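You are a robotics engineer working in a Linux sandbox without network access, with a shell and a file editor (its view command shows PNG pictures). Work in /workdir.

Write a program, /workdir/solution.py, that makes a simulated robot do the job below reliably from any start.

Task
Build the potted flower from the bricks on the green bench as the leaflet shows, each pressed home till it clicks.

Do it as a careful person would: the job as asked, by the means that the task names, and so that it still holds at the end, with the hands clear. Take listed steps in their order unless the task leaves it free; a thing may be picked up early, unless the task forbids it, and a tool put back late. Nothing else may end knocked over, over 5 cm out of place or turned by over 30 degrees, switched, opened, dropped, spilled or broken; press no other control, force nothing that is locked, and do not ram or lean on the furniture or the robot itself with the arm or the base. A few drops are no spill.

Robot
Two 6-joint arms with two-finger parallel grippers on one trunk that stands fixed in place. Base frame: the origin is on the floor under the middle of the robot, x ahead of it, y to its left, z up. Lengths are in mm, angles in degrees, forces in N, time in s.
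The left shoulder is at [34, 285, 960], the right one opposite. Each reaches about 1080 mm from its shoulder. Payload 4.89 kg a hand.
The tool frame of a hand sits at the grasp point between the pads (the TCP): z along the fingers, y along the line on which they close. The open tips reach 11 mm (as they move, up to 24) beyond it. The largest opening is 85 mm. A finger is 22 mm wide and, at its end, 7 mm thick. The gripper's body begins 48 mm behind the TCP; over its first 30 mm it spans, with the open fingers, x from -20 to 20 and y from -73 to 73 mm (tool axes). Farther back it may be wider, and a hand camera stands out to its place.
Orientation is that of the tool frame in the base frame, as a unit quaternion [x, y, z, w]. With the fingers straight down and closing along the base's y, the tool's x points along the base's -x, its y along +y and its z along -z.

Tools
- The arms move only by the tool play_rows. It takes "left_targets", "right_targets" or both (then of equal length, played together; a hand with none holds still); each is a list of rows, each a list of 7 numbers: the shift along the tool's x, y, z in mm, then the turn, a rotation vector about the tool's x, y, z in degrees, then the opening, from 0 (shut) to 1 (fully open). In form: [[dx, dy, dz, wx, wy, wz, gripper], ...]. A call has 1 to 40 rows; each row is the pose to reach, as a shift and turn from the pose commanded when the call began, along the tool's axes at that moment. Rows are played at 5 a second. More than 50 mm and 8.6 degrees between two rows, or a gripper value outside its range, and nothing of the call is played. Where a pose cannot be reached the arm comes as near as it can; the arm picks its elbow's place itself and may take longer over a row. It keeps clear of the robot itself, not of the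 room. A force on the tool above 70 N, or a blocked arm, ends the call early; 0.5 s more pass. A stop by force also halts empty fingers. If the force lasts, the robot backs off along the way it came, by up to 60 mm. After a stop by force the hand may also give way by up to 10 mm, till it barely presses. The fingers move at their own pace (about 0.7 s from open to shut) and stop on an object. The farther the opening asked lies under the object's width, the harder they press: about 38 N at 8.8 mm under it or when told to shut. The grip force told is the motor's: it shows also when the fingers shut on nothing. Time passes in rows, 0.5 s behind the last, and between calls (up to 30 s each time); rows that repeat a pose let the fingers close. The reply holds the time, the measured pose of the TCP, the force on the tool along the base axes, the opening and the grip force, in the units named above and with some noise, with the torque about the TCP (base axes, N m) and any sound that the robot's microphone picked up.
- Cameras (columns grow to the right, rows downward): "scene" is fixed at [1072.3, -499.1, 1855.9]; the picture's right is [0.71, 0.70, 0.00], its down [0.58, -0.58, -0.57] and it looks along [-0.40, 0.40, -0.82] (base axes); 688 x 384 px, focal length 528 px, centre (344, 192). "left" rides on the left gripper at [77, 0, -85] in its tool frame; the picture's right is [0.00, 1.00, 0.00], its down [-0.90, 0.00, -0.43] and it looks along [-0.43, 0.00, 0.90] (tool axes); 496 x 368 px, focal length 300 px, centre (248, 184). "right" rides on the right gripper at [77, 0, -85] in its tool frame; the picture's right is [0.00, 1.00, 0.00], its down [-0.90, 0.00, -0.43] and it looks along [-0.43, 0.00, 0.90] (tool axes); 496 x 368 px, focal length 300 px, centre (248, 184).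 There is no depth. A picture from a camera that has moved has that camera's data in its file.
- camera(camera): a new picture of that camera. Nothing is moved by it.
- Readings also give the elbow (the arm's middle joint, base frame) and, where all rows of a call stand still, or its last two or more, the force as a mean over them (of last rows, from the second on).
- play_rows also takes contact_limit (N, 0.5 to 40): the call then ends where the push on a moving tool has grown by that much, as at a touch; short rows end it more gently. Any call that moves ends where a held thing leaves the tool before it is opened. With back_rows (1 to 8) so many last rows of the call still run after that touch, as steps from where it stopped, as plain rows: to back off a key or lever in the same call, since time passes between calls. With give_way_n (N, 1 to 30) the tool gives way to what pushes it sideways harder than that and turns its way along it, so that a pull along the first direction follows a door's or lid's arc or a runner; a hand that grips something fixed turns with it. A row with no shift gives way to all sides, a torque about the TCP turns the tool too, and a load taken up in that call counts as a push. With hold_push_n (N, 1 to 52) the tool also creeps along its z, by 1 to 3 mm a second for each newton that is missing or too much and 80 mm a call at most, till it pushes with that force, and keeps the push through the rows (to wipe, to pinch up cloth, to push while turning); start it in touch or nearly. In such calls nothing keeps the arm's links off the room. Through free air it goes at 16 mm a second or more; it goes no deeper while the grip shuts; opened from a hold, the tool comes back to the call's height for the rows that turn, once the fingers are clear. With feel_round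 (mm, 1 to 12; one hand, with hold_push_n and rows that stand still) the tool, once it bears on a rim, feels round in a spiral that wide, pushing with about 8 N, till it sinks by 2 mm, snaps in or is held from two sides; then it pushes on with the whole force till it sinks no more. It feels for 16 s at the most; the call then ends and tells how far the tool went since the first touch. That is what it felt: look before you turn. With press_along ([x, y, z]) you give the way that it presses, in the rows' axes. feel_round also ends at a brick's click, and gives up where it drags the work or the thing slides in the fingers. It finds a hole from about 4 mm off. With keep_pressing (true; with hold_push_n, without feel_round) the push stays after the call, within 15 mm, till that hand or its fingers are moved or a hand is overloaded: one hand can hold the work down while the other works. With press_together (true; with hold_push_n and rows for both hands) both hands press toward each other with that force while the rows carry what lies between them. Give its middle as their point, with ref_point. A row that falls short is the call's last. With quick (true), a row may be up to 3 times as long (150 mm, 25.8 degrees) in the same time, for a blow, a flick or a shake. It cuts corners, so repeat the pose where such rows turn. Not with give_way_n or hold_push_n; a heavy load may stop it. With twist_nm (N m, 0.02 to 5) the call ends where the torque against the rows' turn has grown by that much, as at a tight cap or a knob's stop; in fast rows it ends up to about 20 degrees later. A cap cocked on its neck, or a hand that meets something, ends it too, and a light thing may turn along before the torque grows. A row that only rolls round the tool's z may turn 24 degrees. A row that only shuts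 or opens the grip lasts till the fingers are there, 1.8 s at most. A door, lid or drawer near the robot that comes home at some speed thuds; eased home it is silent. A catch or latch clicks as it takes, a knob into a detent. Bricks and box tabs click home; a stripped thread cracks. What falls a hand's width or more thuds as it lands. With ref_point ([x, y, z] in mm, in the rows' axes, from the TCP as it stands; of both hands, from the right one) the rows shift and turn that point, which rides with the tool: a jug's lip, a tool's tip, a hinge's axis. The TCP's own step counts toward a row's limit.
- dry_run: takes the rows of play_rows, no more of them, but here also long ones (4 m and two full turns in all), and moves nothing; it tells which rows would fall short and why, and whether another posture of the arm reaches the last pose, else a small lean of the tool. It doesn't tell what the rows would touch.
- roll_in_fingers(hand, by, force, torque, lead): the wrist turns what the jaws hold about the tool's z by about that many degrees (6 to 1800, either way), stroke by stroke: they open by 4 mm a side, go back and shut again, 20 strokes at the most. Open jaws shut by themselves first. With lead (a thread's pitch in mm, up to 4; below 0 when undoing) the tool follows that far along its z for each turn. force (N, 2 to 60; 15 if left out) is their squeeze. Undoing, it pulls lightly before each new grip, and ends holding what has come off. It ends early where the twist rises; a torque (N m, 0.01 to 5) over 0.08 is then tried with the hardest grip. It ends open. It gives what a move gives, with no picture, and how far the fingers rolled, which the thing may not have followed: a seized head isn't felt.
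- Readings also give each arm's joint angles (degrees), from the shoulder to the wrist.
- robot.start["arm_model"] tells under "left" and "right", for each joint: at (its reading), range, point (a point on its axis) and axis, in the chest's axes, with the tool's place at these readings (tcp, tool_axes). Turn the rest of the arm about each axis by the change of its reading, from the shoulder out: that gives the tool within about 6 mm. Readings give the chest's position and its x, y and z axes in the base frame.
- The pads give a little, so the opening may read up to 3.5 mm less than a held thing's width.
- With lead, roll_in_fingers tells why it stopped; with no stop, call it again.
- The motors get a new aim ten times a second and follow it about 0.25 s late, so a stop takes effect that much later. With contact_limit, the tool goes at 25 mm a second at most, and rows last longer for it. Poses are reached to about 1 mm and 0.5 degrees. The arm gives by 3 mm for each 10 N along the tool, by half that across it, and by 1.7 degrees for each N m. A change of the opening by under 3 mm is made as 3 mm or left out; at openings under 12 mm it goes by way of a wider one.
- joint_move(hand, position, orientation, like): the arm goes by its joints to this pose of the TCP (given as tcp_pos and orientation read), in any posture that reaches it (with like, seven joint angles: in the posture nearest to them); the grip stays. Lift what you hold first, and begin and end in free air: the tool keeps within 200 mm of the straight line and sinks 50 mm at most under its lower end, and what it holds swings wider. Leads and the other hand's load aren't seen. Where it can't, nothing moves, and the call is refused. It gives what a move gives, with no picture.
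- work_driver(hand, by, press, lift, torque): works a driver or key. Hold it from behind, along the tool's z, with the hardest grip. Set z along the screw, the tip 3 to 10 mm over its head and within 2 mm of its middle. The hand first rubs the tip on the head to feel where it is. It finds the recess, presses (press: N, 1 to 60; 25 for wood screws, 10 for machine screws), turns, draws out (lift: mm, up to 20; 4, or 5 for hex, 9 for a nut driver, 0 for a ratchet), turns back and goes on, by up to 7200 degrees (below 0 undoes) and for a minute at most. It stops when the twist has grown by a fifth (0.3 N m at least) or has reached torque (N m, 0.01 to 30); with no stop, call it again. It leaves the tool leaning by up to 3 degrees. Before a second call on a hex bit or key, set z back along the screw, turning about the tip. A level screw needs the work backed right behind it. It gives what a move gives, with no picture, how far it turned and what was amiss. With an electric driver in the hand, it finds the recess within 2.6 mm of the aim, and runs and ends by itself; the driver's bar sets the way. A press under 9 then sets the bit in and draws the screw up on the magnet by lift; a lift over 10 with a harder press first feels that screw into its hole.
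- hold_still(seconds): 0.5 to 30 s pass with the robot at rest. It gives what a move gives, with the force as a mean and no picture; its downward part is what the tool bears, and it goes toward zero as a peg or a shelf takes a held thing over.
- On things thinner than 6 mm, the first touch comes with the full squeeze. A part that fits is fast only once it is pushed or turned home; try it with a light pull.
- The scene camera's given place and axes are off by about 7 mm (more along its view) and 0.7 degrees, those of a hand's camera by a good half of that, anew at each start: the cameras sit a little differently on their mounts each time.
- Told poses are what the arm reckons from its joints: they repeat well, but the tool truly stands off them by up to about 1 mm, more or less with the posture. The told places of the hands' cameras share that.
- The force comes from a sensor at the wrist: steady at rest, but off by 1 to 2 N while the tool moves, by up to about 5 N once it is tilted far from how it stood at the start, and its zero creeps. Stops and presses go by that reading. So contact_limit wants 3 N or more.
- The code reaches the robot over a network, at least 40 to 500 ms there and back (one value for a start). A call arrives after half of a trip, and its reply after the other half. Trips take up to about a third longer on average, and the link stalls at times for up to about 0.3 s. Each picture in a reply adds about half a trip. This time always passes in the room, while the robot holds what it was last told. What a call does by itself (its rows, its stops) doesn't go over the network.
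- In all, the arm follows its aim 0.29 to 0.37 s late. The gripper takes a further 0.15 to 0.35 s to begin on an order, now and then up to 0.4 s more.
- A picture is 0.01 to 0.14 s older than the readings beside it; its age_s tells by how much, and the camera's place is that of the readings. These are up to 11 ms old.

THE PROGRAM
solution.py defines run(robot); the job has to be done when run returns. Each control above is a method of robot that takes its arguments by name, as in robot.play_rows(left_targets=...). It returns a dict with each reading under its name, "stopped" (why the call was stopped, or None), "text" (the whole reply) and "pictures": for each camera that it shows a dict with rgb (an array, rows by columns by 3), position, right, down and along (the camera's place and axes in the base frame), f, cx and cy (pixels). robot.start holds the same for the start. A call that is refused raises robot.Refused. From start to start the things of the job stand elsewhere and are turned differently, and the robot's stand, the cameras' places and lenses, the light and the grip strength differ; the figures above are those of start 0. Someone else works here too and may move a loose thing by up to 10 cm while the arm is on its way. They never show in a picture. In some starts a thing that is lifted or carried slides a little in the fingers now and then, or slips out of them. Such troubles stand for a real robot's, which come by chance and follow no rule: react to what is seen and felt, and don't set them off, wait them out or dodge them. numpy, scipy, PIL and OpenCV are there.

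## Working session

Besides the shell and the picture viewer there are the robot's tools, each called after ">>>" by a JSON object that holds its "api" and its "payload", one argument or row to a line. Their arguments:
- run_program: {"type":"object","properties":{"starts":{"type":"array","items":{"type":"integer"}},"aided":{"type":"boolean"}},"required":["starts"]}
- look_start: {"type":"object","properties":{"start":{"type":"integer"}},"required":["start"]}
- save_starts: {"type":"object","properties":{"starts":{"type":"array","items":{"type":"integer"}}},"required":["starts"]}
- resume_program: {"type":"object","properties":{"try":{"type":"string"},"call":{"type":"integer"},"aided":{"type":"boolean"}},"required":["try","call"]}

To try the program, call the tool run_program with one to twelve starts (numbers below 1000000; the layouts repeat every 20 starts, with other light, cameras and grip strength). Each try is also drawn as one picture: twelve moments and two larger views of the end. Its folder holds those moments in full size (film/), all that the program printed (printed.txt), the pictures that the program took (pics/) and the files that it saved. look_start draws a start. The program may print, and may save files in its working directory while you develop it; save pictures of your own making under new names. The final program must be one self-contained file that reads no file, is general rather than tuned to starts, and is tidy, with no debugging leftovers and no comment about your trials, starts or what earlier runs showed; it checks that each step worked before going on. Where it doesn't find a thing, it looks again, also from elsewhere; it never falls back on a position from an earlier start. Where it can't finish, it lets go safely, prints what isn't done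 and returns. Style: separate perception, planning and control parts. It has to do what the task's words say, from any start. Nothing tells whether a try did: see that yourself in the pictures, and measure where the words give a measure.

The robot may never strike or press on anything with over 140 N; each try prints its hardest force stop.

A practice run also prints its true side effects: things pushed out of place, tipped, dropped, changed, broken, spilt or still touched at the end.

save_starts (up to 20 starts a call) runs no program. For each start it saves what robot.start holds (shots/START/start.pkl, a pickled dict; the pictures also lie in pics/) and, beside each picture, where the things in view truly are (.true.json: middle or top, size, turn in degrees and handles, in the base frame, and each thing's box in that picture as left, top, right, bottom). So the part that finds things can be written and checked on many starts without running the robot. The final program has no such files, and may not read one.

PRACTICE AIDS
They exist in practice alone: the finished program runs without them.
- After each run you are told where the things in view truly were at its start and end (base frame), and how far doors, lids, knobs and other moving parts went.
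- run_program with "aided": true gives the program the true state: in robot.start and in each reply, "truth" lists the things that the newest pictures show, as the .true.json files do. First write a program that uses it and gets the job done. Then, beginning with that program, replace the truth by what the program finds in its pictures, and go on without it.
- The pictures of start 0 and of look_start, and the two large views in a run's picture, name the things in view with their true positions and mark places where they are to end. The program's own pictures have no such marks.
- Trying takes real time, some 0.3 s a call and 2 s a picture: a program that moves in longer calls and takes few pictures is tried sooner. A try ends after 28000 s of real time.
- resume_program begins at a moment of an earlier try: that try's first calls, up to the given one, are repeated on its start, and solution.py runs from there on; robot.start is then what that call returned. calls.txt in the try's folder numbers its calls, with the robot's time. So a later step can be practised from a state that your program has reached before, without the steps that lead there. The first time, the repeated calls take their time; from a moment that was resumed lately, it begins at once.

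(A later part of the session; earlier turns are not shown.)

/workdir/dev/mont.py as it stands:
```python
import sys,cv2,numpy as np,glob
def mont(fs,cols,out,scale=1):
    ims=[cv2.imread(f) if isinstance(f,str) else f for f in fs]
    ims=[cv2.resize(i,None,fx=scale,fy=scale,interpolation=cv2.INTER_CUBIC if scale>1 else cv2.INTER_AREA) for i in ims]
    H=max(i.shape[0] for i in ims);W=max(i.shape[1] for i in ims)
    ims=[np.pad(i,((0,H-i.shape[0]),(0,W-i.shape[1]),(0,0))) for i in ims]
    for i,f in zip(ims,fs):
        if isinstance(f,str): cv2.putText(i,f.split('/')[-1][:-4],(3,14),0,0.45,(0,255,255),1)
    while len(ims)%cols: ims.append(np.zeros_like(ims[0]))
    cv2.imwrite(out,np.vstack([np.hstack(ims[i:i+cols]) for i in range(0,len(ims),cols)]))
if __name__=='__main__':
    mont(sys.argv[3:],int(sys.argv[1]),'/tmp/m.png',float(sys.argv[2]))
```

```bash
cd /workdir; cat src/c_plan.py src/d_control.py dev/exp1.py dev/common.py dev/wrap.py
```

```text
# ======================================================================================================
# Planning
# ======================================================================================================

ROW_SHIFT, ROW_TURN = 40.0, 7.5
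ROLL_LIMIT = 172.0
TRAVEL_MARGIN = 8.0


def arm_links(side, tools):
    """For a stack of tool poses: whether the arm reaches them, its heading, and balls that cover it."""
    foot, inward = ARM_FOOT[side], ARM_INWARD[side]
    approach = tools[:, :3, 2]
    wrist = tools[:, :3, 3] - WRIST_TO_TCP * approach - foot
    spread = np.maximum(np.hypot(wrist[:, 0], wrist[:, 1]), WRIST_ASIDE + 1)
    azimuth = np.arctan2(wrist[:, 1], wrist[:, 0]) - inward * np.arcsin(WRIST_ASIDE / spread)
    out = np.stack([np.cos(azimuth), np.sin(azimuth), 0 * azimuth], 1)
    across = np.stack([-np.sin(azimuth), np.cos(azimuth), 0 * azimuth], 1)
    ahead = np.cross(approach, across)
    ahead /= np.maximum(np.linalg.norm(ahead, axis=1, keepdims=True), 1e-6)
    aside = inward * across
    knuckle = wrist - WRIST_AHEAD * ahead
    forearm_end = knuckle - WRIST_ASIDE * aside
    span = np.linalg.norm(forearm_end, axis=1)
    rise = np.arctan2(forearm_end[:, 2], np.sum(forearm_end * out, 1))
    rise += np.arccos(np.clip((UPPER_ARM ** 2 + span ** 2 - FOREARM ** 2) / (2 * UPPER_ARM * span), -1, 1))
    elbow = UPPER_ARM * (out * np.cos(rise)[:, None] + np.outer(np.sin(rise), (0, 0, 1)))
    roll = np.degrees(np.arctan2(np.sum(tools[:, :3, 1] * ahead, 1), np.sum(tools[:, :3, 1] * across, 1)))
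    reached = ((span < UPPER_ARM + FOREARM - 3) & (span > 150) & (np.abs(roll) < ROLL_LIMIT)
               & (np.abs(np.sum(approach * across, 1)) < 0.93))
    links = ((138 * aside, elbow + 138 * aside, 56, 11), (elbow, elbow + 160 * aside, 60, 4),
             (elbow, forearm_end, 46, 12), (forearm_end - 15 * aside, knuckle, 45, 5),
             (knuckle - 15 * ahead, wrist, 44, 4), (wrist - 20 * approach, wrist + 125 * approach, 42, 6))
    centres = [a + (b - a) * t for a, b, _, count in links for t in np.linspace(0, 1, count)]
    radii = [radius for _, _, radius, count in links for _ in range(count)]
    return reached, np.degrees(azimuth), np.stack(centres, 1) + foot, np.array(radii, float)


def part_balls(kind, in_hand):
    """Balls in the tool frame that cover the underside of a held part."""
    grid = [(x, y, 3.0) for x in np.linspace(-1, 1, 2 * kind.long + 1) * (kind.size[0] / 2 - 3)
            for y in np.linspace(-1, 1, 3) * (kind.size[1] / 2 - 3)]
    return np.c_[carry(in_hand, grid), np.full(len(grid), 3.0)]


def place_balls(tools, balls):
    return np.einsum("nij,mj->nmi", tools[:, :3, :3], balls[:, :3]) + tools[:, None, :3, 3]


def box_gaps(centres, radii, boxes):
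    """Per pose, the least gap between its balls and any of the boxes."""
    gaps = np.full(len(centres), 1e3)
    for frame, half in boxes:
        outside = np.abs((centres - frame[:3, 3]) @ frame[:3, :3]) - half
        distance = np.linalg.norm(np.maximum(outside, 0), axis=2) + np.minimum(outside.max(2), 0)
        gaps = np.minimum(gaps, (distance - radii).min(1))
    return gaps


def glide(side, start, goal, shift=ROW_SHIFT, turn=ROW_TURN):
    """Poses on the way from start to goal, one for each row, turning the way the wrist allows."""
    azimuths = arm_links(side, np.stack([start, goal]))[1]
    angles = np.array([yaw_and_tilt(start), yaw_and_tilt(goal)])
    angles[:, 0] = azimuths + wrap(angles[:, 0] - azimuths)
    way, swing = goal[:3, 3] - start[:3, 3], angles[1] - angles[0]
    count = max(1, int(np.ceil(max(np.linalg.norm(way) / shift, np.linalg.norm(swing) / turn))))
    shares = np.array([1.0]) if count == 1 else np.append((np.arange(count) + 0.5) / count, 1)
    return [tool_pose(start[:3, 3] + way * t, *(angles[0] + swing * t)) for t in shares[:-1]] + [goal]


class Room:
    """What an arm has to keep clear of."""

    def __init__(self, bench, boxes):
        self.bench, self.boxes = bench, boxes

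    def gaps(self, side, tools, opening, held=None):
        """Per tool pose: the gap left by the fingers and what they hold, and that of the rest of the arm."""
        tools = np.asarray(tools)
        reached, _, centres, radii = arm_links(side, tools)
        fingers, body = hand_balls(round(opening))
        if held is not None:
            fingers = np.vstack([fingers, part_balls(held.kind, held.pose)])
        centres = np.concatenate([centres, place_balls(tools, body)], 1)
        radii = np.concatenate([radii, body[:, 3]])
        arm_gap = np.minimum(box_gaps(centres, radii, self.boxes), (centres[..., 2] - radii).min(1) - self.bench)
        finger_gap = box_gaps(place_balls(tools, fingers), fingers[:, 3], self.boxes)
        return finger_gap, np.where(reached, arm_gap, -1e3)

    def gap(self, side, tools, opening, held=None):
        return np.minimum(*self.gaps(side, tools, opening, held))

    def route(self, side, start, goal, opening, held=None):
        """The lowest clear way from start to goal as a list of row poses, or None."""
        ends = self.gap(side, [start, goal], opening, held)
        if ends[1] < 0:
            return None
        needed = min(TRAVEL_MARGIN, ends.min() - 0.5)
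        lowest = max(start[2, 3], goal[2, 3])
        for height in lowest + np.array([0, 25, 50, 80, 120, 170, 230, 300]):
            for pull in (0.0, 0.1, 0.25):
                over = [shifted(end, np.append(pull * (ARM_FOOT[side] - end[:3, 3])[:2], height - end[2, 3]))
                        for end in (start, goal)]
                corners = [start, *over, goal]
                legs = [(a, b) for a, b in zip(corners, corners[1:]) if not np.allclose(a, b, atol=1e-3)]
                fine = [tool for a, b in legs for tool in glide(side, a, b, 15.0)] or [goal]
                if self.gap(side, fine, opening, held).min() >= needed:
                    return [tool for a, b in legs for tool in glide(side, a, b)] or [goal]
        return None


# ======================================================================================================
# Control
# ======================================================================================================

class Hand:
    """One arm. Every move is reckoned from the measured pose, so errors do not add up."""

    def __init__(self, robot, side):
        self.robot, self.side = robot, side
        self.reading = robot.start
        self.asked_opening = FULL_OPENING
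        self.clicks = 0

    def read(self, name):
        return self.reading[f"{self.side}_{name}"]

    @property
    def pose(self):
        tool = pose(self.read("tcp_pos"))
        tool[:3, :3] = Rotation.from_quat(self.read("orientation")).as_matrix()
        return tool

    @property
    def opening(self):
        return self.read("width")

    @property
    def force(self):
        return np.array(self.reading.get(f"{self.side}_mean force", self.read("contact_force")))

    def note(self, reply):
        self.reading = reply
        self.clicks += "click" in str(reply.get("heard", ""))
        return reply

    def play(self, tools, opening=None, **options):
        """Plays one row for each pose; tells why the call was stopped, or None."""
        if opening is not None:
            self.asked_opening = float(np.clip(opening, 0, FULL_OPENING))
        steps = inverse(self.pose) @ np.array(tools)
        turns = Rotation.from_matrix(steps[:, :3, :3]).as_rotvec(degrees=True)
        rows = np.c_[steps[:, :3, 3], turns, np.full(len(steps), self.asked_opening / FULL_OPENING)]
        try:
            return self.note(self.robot.play_rows(**{f"{self.side}_targets": rows.tolist()}, **options))["stopped"]
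        except self.robot.Refused as refusal:
            raise Trouble(f"a move was refused: {refusal}") from refusal

    def follow(self, tools, opening=None):
        """Goes through free air and comes to rest at the last pose."""
        goal, tools = tools[-1], list(tools)
        while tools:
            count = next((i for i, tool in enumerate(tools) if i == 38 or turn_between(self.pose, tool) > 160),
                         len(tools))
            leg, tools = tools[:count], tools[count:]
            stopped = self.play(leg + [leg[-1]] * 2, opening)
            if stopped:
                raise Trouble(f"the {self.side} arm {stopped}")
        if np.linalg.norm(self.pose[:3, 3] - goal[:3, 3]) > 8 or turn_between(self.pose, goal) > 3:
            raise Trouble(f"the {self.side} arm fell short of its goal")

    def move(self, goal, opening=None, shift=ROW_SHIFT):
        self.follow(glide(self.side, self.pose, goal, shift), opening)

    def rise(self, height, opening=None):
        self.move(shifted(self.pose, (0, 0, height)), opening, 15.0)

    def feel(self, goal, limit, shift=4.0):
        """Goes slowly toward the goal; tells whether a touch ended the move."""
        return bool(self.play(glide(self.side, self.pose, goal, shift), contact_limit=limit))

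    def set_fingers(self, opening, lift=0.0):
        self.play([shifted(self.pose, (0, 0, lift))] * 4, opening)

    def rest(self, seconds=0.5):
        self.note(self.robot.hold_still(seconds=seconds))

    def picture(self):
        return self.robot.camera(camera=self.side)["pictures"][self.side]

import pickle
LOG=[]
NAMES={'blue base plate':BASE,'orange two-by-four brick':POT,'black two-by-four building plate':SOIL,'green two-by-two brick':STEM,'green two-by-six building plate':LEAVES,'red two-by-four brick':LONG_PETAL,'red two-by-two brick':SHORT_PETAL,'yellow two-by-two brick':HEART,'white two-by-two building tile':CAP}
def parts_of(truth): return [Part(NAMES[t['name']],level_pose(*t['centre'][:2],t['foot_top_z'][0],t['yaw'])) for t in truth if t['name'] in NAMES]
LEAF={526.4:(529,225,0),469.8:(560,-180,-42),533.3:(584,193,-2),540.1:(615,164,0),572.4:(545,212,-1),569.1:(633,225,1.5),613.5:(595,168,0),527.0:(480,179,-5)}
def run(robot):
    try: main(robot)
    finally: pickle.dump(LOG,open('log.pkl','wb'))
def main(robot):
    rng=np.random.default_rng(1)
    R=Hand(robot,'right');L=Hand(robot,'left')
    lf=LEAF[robot.start['left_tcp_pos'][0]]; leaf=leaflet_boxes(level_pose(lf[0],lf[1],740,lf[2]))
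    def snap(tag,cam='right',**kw):
        r=robot.camera(camera=cam); LOG.append(dict(tag=tag,pic=r['pictures'][cam],truth=r['truth'],reading={k:v for k,v in R.reading.items() if k not in('pictures','truth')},**kw)); return r['truth']
    L.move(shifted(L.pose,(0,0,1200-L.pose[2,3]))); L.move(tool_pose((250,560,1250),30))
    R.move(tool_pose((350,-560,1200),-30))
    parts=parts_of(snap('scene','scene'))
    base=[p for p in parts if p.kind==BASE][0]; parts.remove(base); built=0
    def room(skip=None): return Room(740,leaf+[p.box for p in parts+assembly(base.pose,built) if p is not skip])
    def travel(goal,op=None,held=None,skip=None):
        w=room(skip).route('right',R.pose,goal,R.opening if op is None else op,held)
        if w is None: raise Trouble('no route')
        R.follow(w,op)
    c=base.pose[:3,3]; th=lf[2]; ax=np.array([np.cos(np.radians(th)),np.sin(np.radians(th)),0])
    for d in (-200,0,180):
        travel(tool_pose(c+ax*d+(0,0,320),th)); snap('survey')
    for d in (-220,-70,80,200):
        try: travel(tool_pose(c+ax*d+(0,0,200),th)); snap('survey2')
        except Trouble as e: print(e)
    for y,h in ((-135,90),(-45,60),(45,90),(135,60)):
        travel(tool_pose(c+(0,0,h),th+y)); snap('calib')
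    for slot in SLOTS:
      for attempt in range(2):
        best=None
        for p in parts:
            if p.kind!=slot.kind: continue
            for turn in (0,90,180,270):
                w=p.kind.size[1] if turn%180==0 else p.kind.size[0]
                if w>70: continue
                up=(6.5 if p.kind.height==BRICK else 0.8)+tip_reach(w)
                grip=tool_pose((0,0,up),turn)
                g=room(p).gap('right',[p.pose@grip,shifted(p.pose@grip,(0,0,50))],w+12).min()
                for sym in ((0,90,180,270) if p.kind.long==2 else (0,180)):
                    T=base.pose@slot.place@level_pose(0,0,0,sym)@grip
                    f,a=room(p).gaps('right',[T,shifted(T,(0,0,40))],w+1)
                    if f.min()<-0.5 or a.min()<3 or g<0: continue
                    s=min(g,8)-abs(wrap(yaw_and_tilt(T)[0]-20))/50-abs(wrap(yaw_and_tilt(p.pose@grip)[0]-20))/50-(w>40)
                    if best is None or s>best[0]: best=(s,p,grip,sym,w,g)
        if best is None: print('no grasp',slot.kind); return
        _,p,grip,sym,w,g=best
        travel(shifted(p.pose@grip,(0,0,55)),w+12)
        t=parts_of(snap('pick',kind=tuple(p.kind)))
        q=min([x for x in t if x.kind==p.kind],key=lambda x:np.linalg.norm(x.middle-p.middle),default=None)
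        if q is None or np.linalg.norm(q.middle-p.middle)>3:
            print('MOVED',p.kind,p.middle,q and q.middle)
            if q: p.pose=q.pose
            continue
        break
      if True:
        R.move(shifted(p.pose@grip,(0,0,20))); st=R.feel(p.pose@grip,8)
        R.set_fingers(0); w0=R.opening
        held=Part(p.kind,inverse(R.pose)@p.pose); parts.remove(p)
        held.pose=inverse(tool_pose((0,0,R.pose[2,3]-740),yaw_and_tilt(grip)[0]))
        R.rise(30)
        def goal(): return base.pose@slot.place@level_pose(0,0,0,sym)@inverse(held.pose)
        travel(shifted(goal(),(0,0,30)),None,held)
        t=snap('place',built=built,kind=tuple(p.kind),held=held.pose,sym=sym)
        for x in parts_of(t):
            if x.kind==BASE:
                y=heading(x.pose[:3,0]); 
                if np.linalg.norm(x.middle-base.middle)>3: print('BASE MOVED',x.middle)
                base.pose=x.pose
        print('==',slot.step,p.kind,'gap %.1f'%g,'touch' if st else '','w',w0,R.opening,R.read('grip_force'),[ (x['centre'],x['tilt']) for x in t if NAMES.get(x['name'])==p.kind and x['centre'][2]>goal()[2,3]-20],np.round(R.pose[:3,3]))
        G=goal(); off=np.zeros(3)
        away=base.pose[:3,:3]@(slot.place[:3,3]*(1,1,0))/16
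        if built and SLOTS[built-1].step==slot.step: off=away/np.linalg.norm(away)*1.5
        R.move(shifted(G,off+(0,0,22)))
        st=R.feel(shifted(G,off+(0,0,5.6)),5)
        R.move(shifted(G,(0,0,5.4)))
        c0=R.clicks
        def rep(tag,s): print('   ',tag,'d',np.round(R.pose[:3,3]-G[:3,3],1),'F',R.force.round(1),'click'*(R.clicks-c0),(s or '')[:150],{k:v for k,v in R.reading.items() if not k.startswith(('left','right_','chest','right joints','stopped')) and k not in('text','pictures','truth','time_s','heard')})
        st and print('TOUCH')
        mag=[1,0,2,0,1.5,0,2.5,1.5,2,1,1,0,0,1.5,1][built]; an=rng.uniform(0,6.28); e=mag*np.array([np.cos(an),np.sin(an),0])
        for e in (e,0*e):
            R.move(shifted(G,e+(0,0,5.4))); print('    offset',e.round(1))
            for F in (4,8,12,18,24,32):
                s=R.play([R.pose]*6,hold_push_n=F); rep('push%d'%F,s)
                if R.clicks>c0 or (F==12 and R.pose[2,3]-G[2,3]>3.8): break
            s=R.play([R.pose]*6,hold_push_n=1); rep('unload',s)
            if R.clicks>c0: break
        R.set_fingers(w+12)
        built+=1
        R.rise(45); t=snap('check',built=built)
        for x in parts_of(t):
            if x.kind==BASE: base.pose=x.pose
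        print('    base',base.pose[:2,3],heading(base.pose[:3,0]).round(),[(x['centre'],x['yaw'],x['tilt']) for x in t if NAMES.get(x['name'])==p.kind and x['centre'][2]>755-9*(p.kind.height<10)])
import pickle,json,sys,time,os
for _f in ('a_model','b_see','c_plan','d_control'):
    exec(compile(open(f'/workdir/src/{_f}.py').read(),f'/workdir/src/{_f}.py','exec'))
from mont import mont
np.set_printoptions(suppress=True,precision=2,linewidth=200)
NAMES={'blue base plate':BASE,'orange two-by-four brick':POT,'black two-by-four building plate':SOIL,'green two-by-two brick':STEM,'green two-by-six building plate':LEAVES,'red two-by-four brick':LONG_PETAL,'red two-by-two brick':SHORT_PETAL,'yellow two-by-two brick':HEART,'white two-by-two building tile':CAP}
def parts_of(truth): return [Part(NAMES[t['name']],level_pose(*t['centre'][:2],t['foot_top_z'][0],t['yaw'])) for t in truth if t['name'] in NAMES]
PAL=np.uint8([(255,0,255),(150,190,160),(128,128,128),(255,255,255),(0,0,0),(0,0,220),(0,128,255),(0,230,230),(0,120,0),(220,60,0)])
def lab(v):
    im=PAL[v.labels].copy(); im[~v.open_field]//=2; return im
def draw(v,groups,k=2,others=()):
    im=cv2.resize(np.uint8(v.rgb[...,::-1]),None,fx=k,fy=k,interpolation=cv2.INTER_CUBIC)
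    for g in groups:
        p,_,_=visible_edges(v,g,[o for o in others if o not in g]); u=v.project(p); u=u[v.look_up(v.open_field,u)]
        for x,y in (u*k).astype(int): im[y:y+1,x:x+1]=(255,255,0)
    return im

# ---- development logger (not part of the final program)
import pickle as _pickle
_run=run
CALLS=[]
class _Proxy:
    def __init__(s,r): s._r=r; s.start=r.start; s.Refused=r.Refused
    def __getattr__(s,n):
        f=getattr(s._r,n)
        def g(**kw):
            try: r=f(**kw)
            except Exception as e:
                CALLS.append((n,kw,{'refused':str(e)})); raise
            CALLS.append((n,kw,r)); return r
        return g
def run(robot):
    try: _run(_Proxy(robot))
    finally: _pickle.dump(dict(start=robot.start,calls=CALLS),open('calls.pkl','wb'))
```

```bash
cd /workdir; cat dev/t_cal.py dev/layouts.py dev/mont.py; cat dev/leaf.json; cat dev/leaf_dev.py; cat shots/0/pics/*scene*.true.json | head -c 2500; ls shots/0 shots/0/pics runs/008_start0
```

```text
exec(open('/workdir/dev/common.py').read())
for s in (0,17):
    L=pickle.load(open(f'/workdir/runs/008_start{s}/log.pkl','rb'))
    E=[e for e in L if e['tag'] in('calib',)]
    V=[View(e['pic'],opening=85) for e in E]
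    b=[p for p in parts_of(E[0]['truth']) if p.kind==BASE][0]
    G=[Part(BASE,np.eye(4))]
    t=time.time()
    F=[find_near(v,G,b.pose,15,range(-6,7,3),spread=(10,10,6,1,1,10)) for v in V]
    print(time.time()-t,[judge(v,moved(G,f)) for v,f in zip(V,F)])
    for f in F: print(f[:3,3],Rotation.from_matrix(f[:3,:3]).as_euler('xyz',degrees=True))
    from scipy.optimize import least_squares
    cor=np.array([(x,y,6.4) for x in(-48,48) for y in(-48,48)])
    def res(x):
        return np.concatenate([(v.pinhole(carry(inverse(v.told@pose(x[:3],x[3:6]))@level_pose(x[6],x[7],740,x[8]),cor))-v.project(carry(f,cor))).ravel() for v,f in zip(V,F)])
    r=least_squares(res,[0]*6+[*b.pose[:2,3],heading(b.pose[:3,0])]);x0=r.x;print(x0,np.abs(r.fun).max())
    def sights(n):
        x=x0+n; return [(v,v.told@pose(x[:3],x[3:6]),G,level_pose(x[6],x[7],740,x[8]),()) for v in V]
    x=x0+align(sights,[5,5,5,1,1,1,10,10,10],(2,1.5,1.2,1.2));print('joint',x)
    fix=pose(x[:3],x[3:6]);pickle.dump(fix,open(f'/tmp/fix{s}.pkl','wb'))
    V=[View(e['pic'],fix,85) for e in L if e['tag'] in('calib','survey2')]
    for v in V:
        f=settle(v,G,level_pose(x[6],x[7],740,x[8]),(10,10,6,1,1,10));print(f[:3,3],Rotation.from_matrix(f[:3,:3]).as_euler('xyz',degrees=True),np.array(judge(v,moved(G,f))))
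    if s==17:
        v=V[-1];mont([draw(v,[moved(G,f)],4)[150:900,600:1500],cv2.resize(lab(V[1]),None,fx=2,fy=2)],2,'/tmp/m.png')
import json,numpy as np,pickle
def things(s):
    out=[]
    for c in ('scene','left','right'):
        for x in json.load(open(f'/workdir/shots/{s}/pics/000_{c}.true.json'))['things']:
            if not any(y['name']==x['name'] and y['centre']==x['centre'] for y in out): out.append(x)
    return out
def corners(t):
    a=np.radians(t['yaw']);R=np.array([[np.cos(a),-np.sin(a)],[np.sin(a),np.cos(a)]])
    return np.array(t['centre'][:2])+(np.array([[1,1],[-1,1],[-1,-1],[1,-1]])*np.array(t['size'][:2])/2)@R.T
def gap(a,b):
    A,B=corners(a),corners(b); best=1e9
    for P,Q in((A,B),(B,A)):
        for p in P:
            for i in range(4):
                u,v=Q[i],Q[(i+1)%4];t=np.clip((p-u)@(v-u)/((v-u)@(v-u)),0,1);best=min(best,np.linalg.norm(p-u-t*(v-u)))
    return best
if __name__=='__main__':
  for s in range(20):
    T=things(s);B=[t for t in T if 'leaf' not in t['name']];Lf=[t for t in T if 'leaf' in t['name']]
    P=np.array([t['centre'][:2] for t in B])
    dr=np.linalg.norm(P-[60,-420],axis=1);dl=np.linalg.norm(P-[60,420],axis=1)
    g=min(gap(a,b) for i,a in enumerate(B) for b in B[:i]); gb=min(gap(B[0],b) for b in B[1:])
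    print(s,len(B),'x',P[:,0].min(),P[:,0].max(),'y',P[:,1].min(),P[:,1].max(),'R',int(dr[0]),np.sort(dr)[[0,-3,-2,-1]].astype(int),'L',int(dl[0]),int(dl.min()),int(dl.max()),'worst',int(np.minimum(dr,dl).max()),'gap %.0f %.0f'%(g,gb),[(l['centre'],l['yaw'],round(min(gap(l,b) for b in B)),round(gap(l,B[0]))) for l in Lf],B[0]['foot_top_z'])
import sys,cv2,numpy as np,glob
def mont(fs,cols,out,scale=1):
    ims=[cv2.imread(f) if isinstance(f,str) else f for f in fs]
    ims=[cv2.resize(i,None,fx=scale,fy=scale,interpolation=cv2.INTER_CUBIC if scale>1 else cv2.INTER_AREA) for i in ims]
    H=max(i.shape[0] for i in ims);W=max(i.shape[1] for i in ims)
    ims=[np.pad(i,((0,H-i.shape[0]),(0,W-i.shape[1]),(0,0))) for i in ims]
    for i,f in zip(ims,fs):
        if isinstance(f,str): cv2.putText(i,f.split('/')[-1][:-4],(3,14),0,0.45,(0,255,255),1)
    while len(ims)%cols: ims.append(np.zeros_like(ims[0]))
    cv2.imwrite(out,np.vstack([np.hstack(ims[i:i+cols]) for i in range(0,len(ims),cols)]))
if __name__=='__main__':
    mont(sys.argv[3:],int(sys.argv[1]),'/tmp/m.png',float(sys.argv[2]))
{"0": [507.71676203586577, 221.5219894199326, -0.5869283278746213], "1": [655.9130505477049, 315.9096624144644, -0.0966264241802325], "2": [746.7808532485581, 315.6580425664101, -2.0302935602644077], "3": [544.6764856604766, 211.86450731180537, -0.6893158941418814], "4": [480.18949480673325, 178.57081767607957, -5.333893657992806], "5": [605.2450522939175, 256.1677214328733, -2.5512621456646754], "6": [668.3316531042785, 164.20188705291054, 0.5115868618302818], "7": [586.3330612624909, 172.26404735739146, -1.5041113366724672], "8": [574.0169809895342, 111.7907547143667, -13.23961044497729], "9": [607.6794292491535, 273.71109661917785, 0.3850428026811431], "10": [689.202076226428, 239.32802890471402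, 0.39778334167778123], "11": [624.3697286701238, -184.06437172911583, -46.81069470279551], "12": [602.1045265020628, 223.23154848076422, -0.4073588338159182], "13": [691.4512908492919, 172.239671841551, 3.0488482298860653], "14": [614.7721492069963, 164.1831781044195, 0.008599355708510295], "15": [595.1830702993715, 167.8530159508313, -0.27246875319201014], "16": [633.390457437704, 224.89701300277486, 1.4889631073759766], "17": [583.6010832484001, 193.23223475532842, -1.993905674891096], "18": [612.0305910366171, 172.5815562535173, 1.4499687788529858], "19": [629.1857736007947, 322.2060362818528, 0.781894499240957]}import cv2,numpy as np,pickle,json
from scipy.optimize import least_squares
from layouts import *
T=cv2.imread('/workdir/runs/002_start0/pics/004_right.png');cam=json.load(open('/workdir/runs/002_start0/pics/004_right.json'))
q=np.array([[172,72],[1084,74],[1102,738],[148,735]])/2.5
def ray(c,u):
    return np.array(c['along'])+np.array(c['right'])*(u[0]-c['cx'])/c['f']+np.array(c['down'])*(u[1]-c['cy'])/c['f']
def proj(c,P):
    d=P-np.array(c['position']);z=d@np.array(c['along'])
    return np.c_[d@np.array(c['right'])/z*c['f']+c['cx'],d@np.array(c['down'])/z*c['f']+c['cy']]
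def model(p):
    x,y,a,t,h=p
    u=np.array([np.cos(a),np.sin(a),0]);v=np.array([-np.sin(a)*np.sin(t),np.cos(a)*np.sin(t),np.cos(t)])
    o=np.array([x,y,741])
    return np.array([o-210*u+h*v,o+210*u+h*v,o+210*u,o-210*u])
r=least_squares(lambda p:(proj(cam,model(p))-q).ravel(),[529,225,0,.45,297]);print(r.x,r.fun)
t0,h0=r.x[3:]
H=cv2.getPerspectiveTransform(q.astype('f4'),np.array([[0,0],[420,0],[420,297],[0,297]],'f4'))
flat=cv2.warpPerspective(T,H,(420,297));g0=cv2.cvtColor(flat,cv2.COLOR_BGR2GRAY)
sift=cv2.SIFT_create(contrastThreshold=0.02)
out={}
ims=[]
for s in range(20):
    c=pickle.load(open(f'/workdir/shots/{s}/start.pkl','rb'))['pictures']['scene']
    g=cv2.cvtColor(c['rgb'],cv2.COLOR_RGB2GRAY)
    small=cv2.resize(cv2.GaussianBlur(g0,(0,0),2),(70,50),interpolation=cv2.INTER_AREA).astype('f4')
    uu,vv=np.meshgrid((np.arange(70)+.5)/70,(np.arange(50)+.5)/50)
    gb=cv2.GaussianBlur(g,(0,0),1).astype('f4')
    def score(p):
        M=model([*p,t0,h0]);P=M[0]+uu.reshape(-1,1)*(M[1]-M[0])+vv.reshape(-1,1)*(M[3]-M[0]);w=proj(c,P).astype('f4')
        a=cv2.remap(gb,w[:,0].reshape(50,70),w[:,1].reshape(50,70),1)
        return np.corrcoef(a.ravel(),small.ravel())[0,1]
    best=max(((score([x,y,np.radians(a)]),x,y,a) for a in range(-45,20,5) for x in range(400,860,14) for y in range(-260,450,12)),key=lambda v:v[0] if v[0]==v[0] else -1) if s==11 else max(((score([x,y,np.radians(a)]),x,y,a) for a in range(-20,21,5) for x in range(420,800,14) for y in range(40,420,12)),key=lambda v:v[0] if v[0]==v[0] else -1)
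    from scipy.optimize import minimize
    m=minimize(lambda p:-score([p[0],p[1],np.radians(p[2])]),best[1:],method='Nelder-Mead',options=dict(initial_simplex=np.array(best[1:])+np.vstack([[0,0,0],np.diag([6,6,3])])))
    print(s,np.round(m.x,1),round(-m.fun,2),flush=True);out[s]=list(m.x)
json.dump(out,open('/workdir/dev/leaf.json','w'))
{"time_s": 0.0, "things": [{"name": "blue base plate", "centre": [598.0, -29.0, 745.0], "size": [96.0, 96.0, 11.0], "yaw": 171.0, "tilt": 0, "foot_top_z": [740.0, 751.0], "box": [306, 201, 361, 249]}, {"name": "orange two-by-four brick", "centre": [569.0, 161.0, 752.0], "size": [64.0, 32.0, 23.0], "yaw": -108.0, "tilt": 0, "foot_top_z": [740.0, 763.0], "box": [364, 161, 392, 183]}, {"name": "orange two-by-four brick", "centre": [248.0, 155.0, 752.0], "size": [64.0, 32.0, 23.0], "yaw": -85.0, "tilt": 0, "foot_top_z": [740.0, 763.0], "box": [281, 98, 305, 120]}, {"name": "orange two-by-four brick", "centre": [636.0, 95.0, 752.0], "size": [64.0, 32.0, 23.0], "yaw": 97.0, "tilt": 0, "foot_top_z": [740.0, 763.0], "box": [367, 189, 392, 216]}, {"name": "orange two-by-four brick", "centre": [468.0, -115.0, 752.0], "size": [64.0, 32.0, 23.0], "yaw": 131.0, "tilt": 0, "foot_top_z": [740.0, 763.0], "box": [262, 199, 279, 226]}, {"name": "black two-by-four building plate", "centre": [650.0, -147.0, 745.0], "size": [64.0, 32.0, 11.0], "yaw": 79.0, "tilt": 0, "foot_top_z": [740.0, 751.0], "box": [297, 257, 328, 282]}, {"name": "green two-by-two brick", "centre": [358.0, -36.0, 752.0], "size": [32.0, 32.0, 23.0], "yaw": 169.0, "tilt": 0, "foot_top_z": [740.0, 763.0], "box": [258, 160, 275, 178]}, {"name": "green two-by-six building plate", "centre": [320.0, 111.0, 745.0], "size": [96.0, 32.0, 11.0], "yaw": 61.0, "tilt": 0, "foot_top_z": [740.0, 751.0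], "box": [280, 124, 317, 141]}, {"name": "green two-by-two brick", "centre": [485.0, 57.0, 752.0], "size": [32.0, 32.0, 23.0], "yaw": -179.0, "tilt": 0, "foot_top_z": [740.0, 763.0], "box": [317, 168, 335, 185]}, {"name": "red two-by-four brick", "centre": [739.0, -33.0, 752.0], "size": [64.0, 32.0, 23.0], "yaw": -75.0, "tilt": 0, "foot_top_z": [740.0, 763.0], "box": [362, 246, 387, 277]}, {"name": "yellow two-by-two brick", "centre": [464.0, 0.0, 752.0], "size": [32.0, 32.0, 23.0], "yaw": -8.0, "tilt": 0, "foot_top_z": [740.0, 763.0], "box": [295, 175, 313, 194]}, {"name": "red two-by-two brick", "centre": [404.0, 107.0, 752.0], "size": [32.0, 32.0, 23.0], "yaw": 178.0, "tilt": 0, "foot_top_z": [740.0, 763.0], "box": [310, 140, 327, 157]}, {"name": "red two-by-two brick", "centre": [773.0, 81.0, 752.0], "size": [32.0, 32.0, 23.0], "yaw": -105.0, "tilt": 0, "foot_top_z": [740.0, 763.0], "box": [409, 231, 428, 250]}, {"name": "red two-by-four brick", "centre": [707.0, 124.0, 752.0], "size": [64.0, 32.0, 23.0], "yaw": 77.0, "runs/008_start0:
calls.pkl
calls.txt
film
film.png
log.pkl
pics
printed.txt
solution.py

shots/0:
pics
start.pkl

shots/0/pics:
000_left.json
000_left.png
000_left.true.json
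000_right.json
000_right.png
000_right.true.json
000_scene.json
000_scene.png
000_scene.true.json
```

View /workdir/start0/pics/000_scene.png

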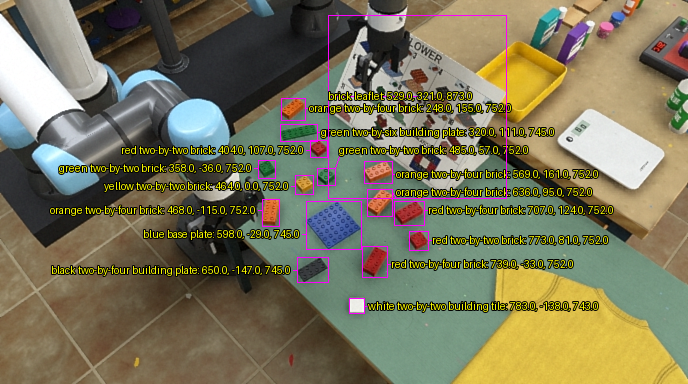

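```bash
cd /workdir; python3 - <<'E'
import pickle,cv2,sys
sys.path.insert(0,'dev')
from mont import mont
import numpy as np
ims=[]
for s in range(20):
    p=pickle.load(open(f'shots/{s}/start.pkl','rb'))['pictures']['scene']
    im=np.ascontiguousarray(p['rgb'][...,::-1]); cv2.putText(im,str(s),(4,20),0,0.7,(0,255,255),2); ims.append(im)
mont(ims[:9],3,'/tmp/m1.png',0.95); mont(ims[9:],3,'/tmp/m2.png',0.95)
L=pickle.load(open('runs/008_start0/log.pkl','rb'))+pickle.load(open('runs/008_start17/log.pkl','rb'))
print([(e['tag']) for e in L])
mont([np.ascontiguousarray(e['pic']['rgb'][...,::-1]) for e in L if e['tag'] in('survey','survey2')],4,'/tmp/m3.png')
E
```

```text
['scene', 'survey', 'survey', 'survey', 'survey2', 'survey2', 'survey2', 'survey2', 'calib', 'calib', 'calib', 'calib', 'pick', 'place', 'check', 'pick', 'place', 'check', 'pick', 'place', 'check', 'pick', 'place', 'check', 'pick', 'place', 'check', 'pick', 'place', 'check', 'pick', 'place', 'check', 'pick', 'place', 'check', 'pick', 'place', 'check', 'pick', 'pick', 'place', 'check', 'pick', 'place', 'check', 'pick', 'place', 'check', 'pick', 'place', 'check', 'pick', 'place', 'check', 'pick', 'place', 'check', 'scene', 'survey', 'survey', 'survey', 'survey2', 'survey2', 'survey2', 'survey2', 'calib', 'calib', 'calib', 'calib', 'pick', 'place', 'check', 'pick', 'place', 'check', 'pick', 'place', 'check', 'pick', 'place', 'check', 'pick', 'place', 'check', 'pick', 'place', 'check', 'pick', 'place', 'check', 'pick', 'place', 'check', 'pick', 'place', 'check', 'pick', 'place', 'check', 'pick', 'place', 'check', 'pick', 'place', 'check']
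```

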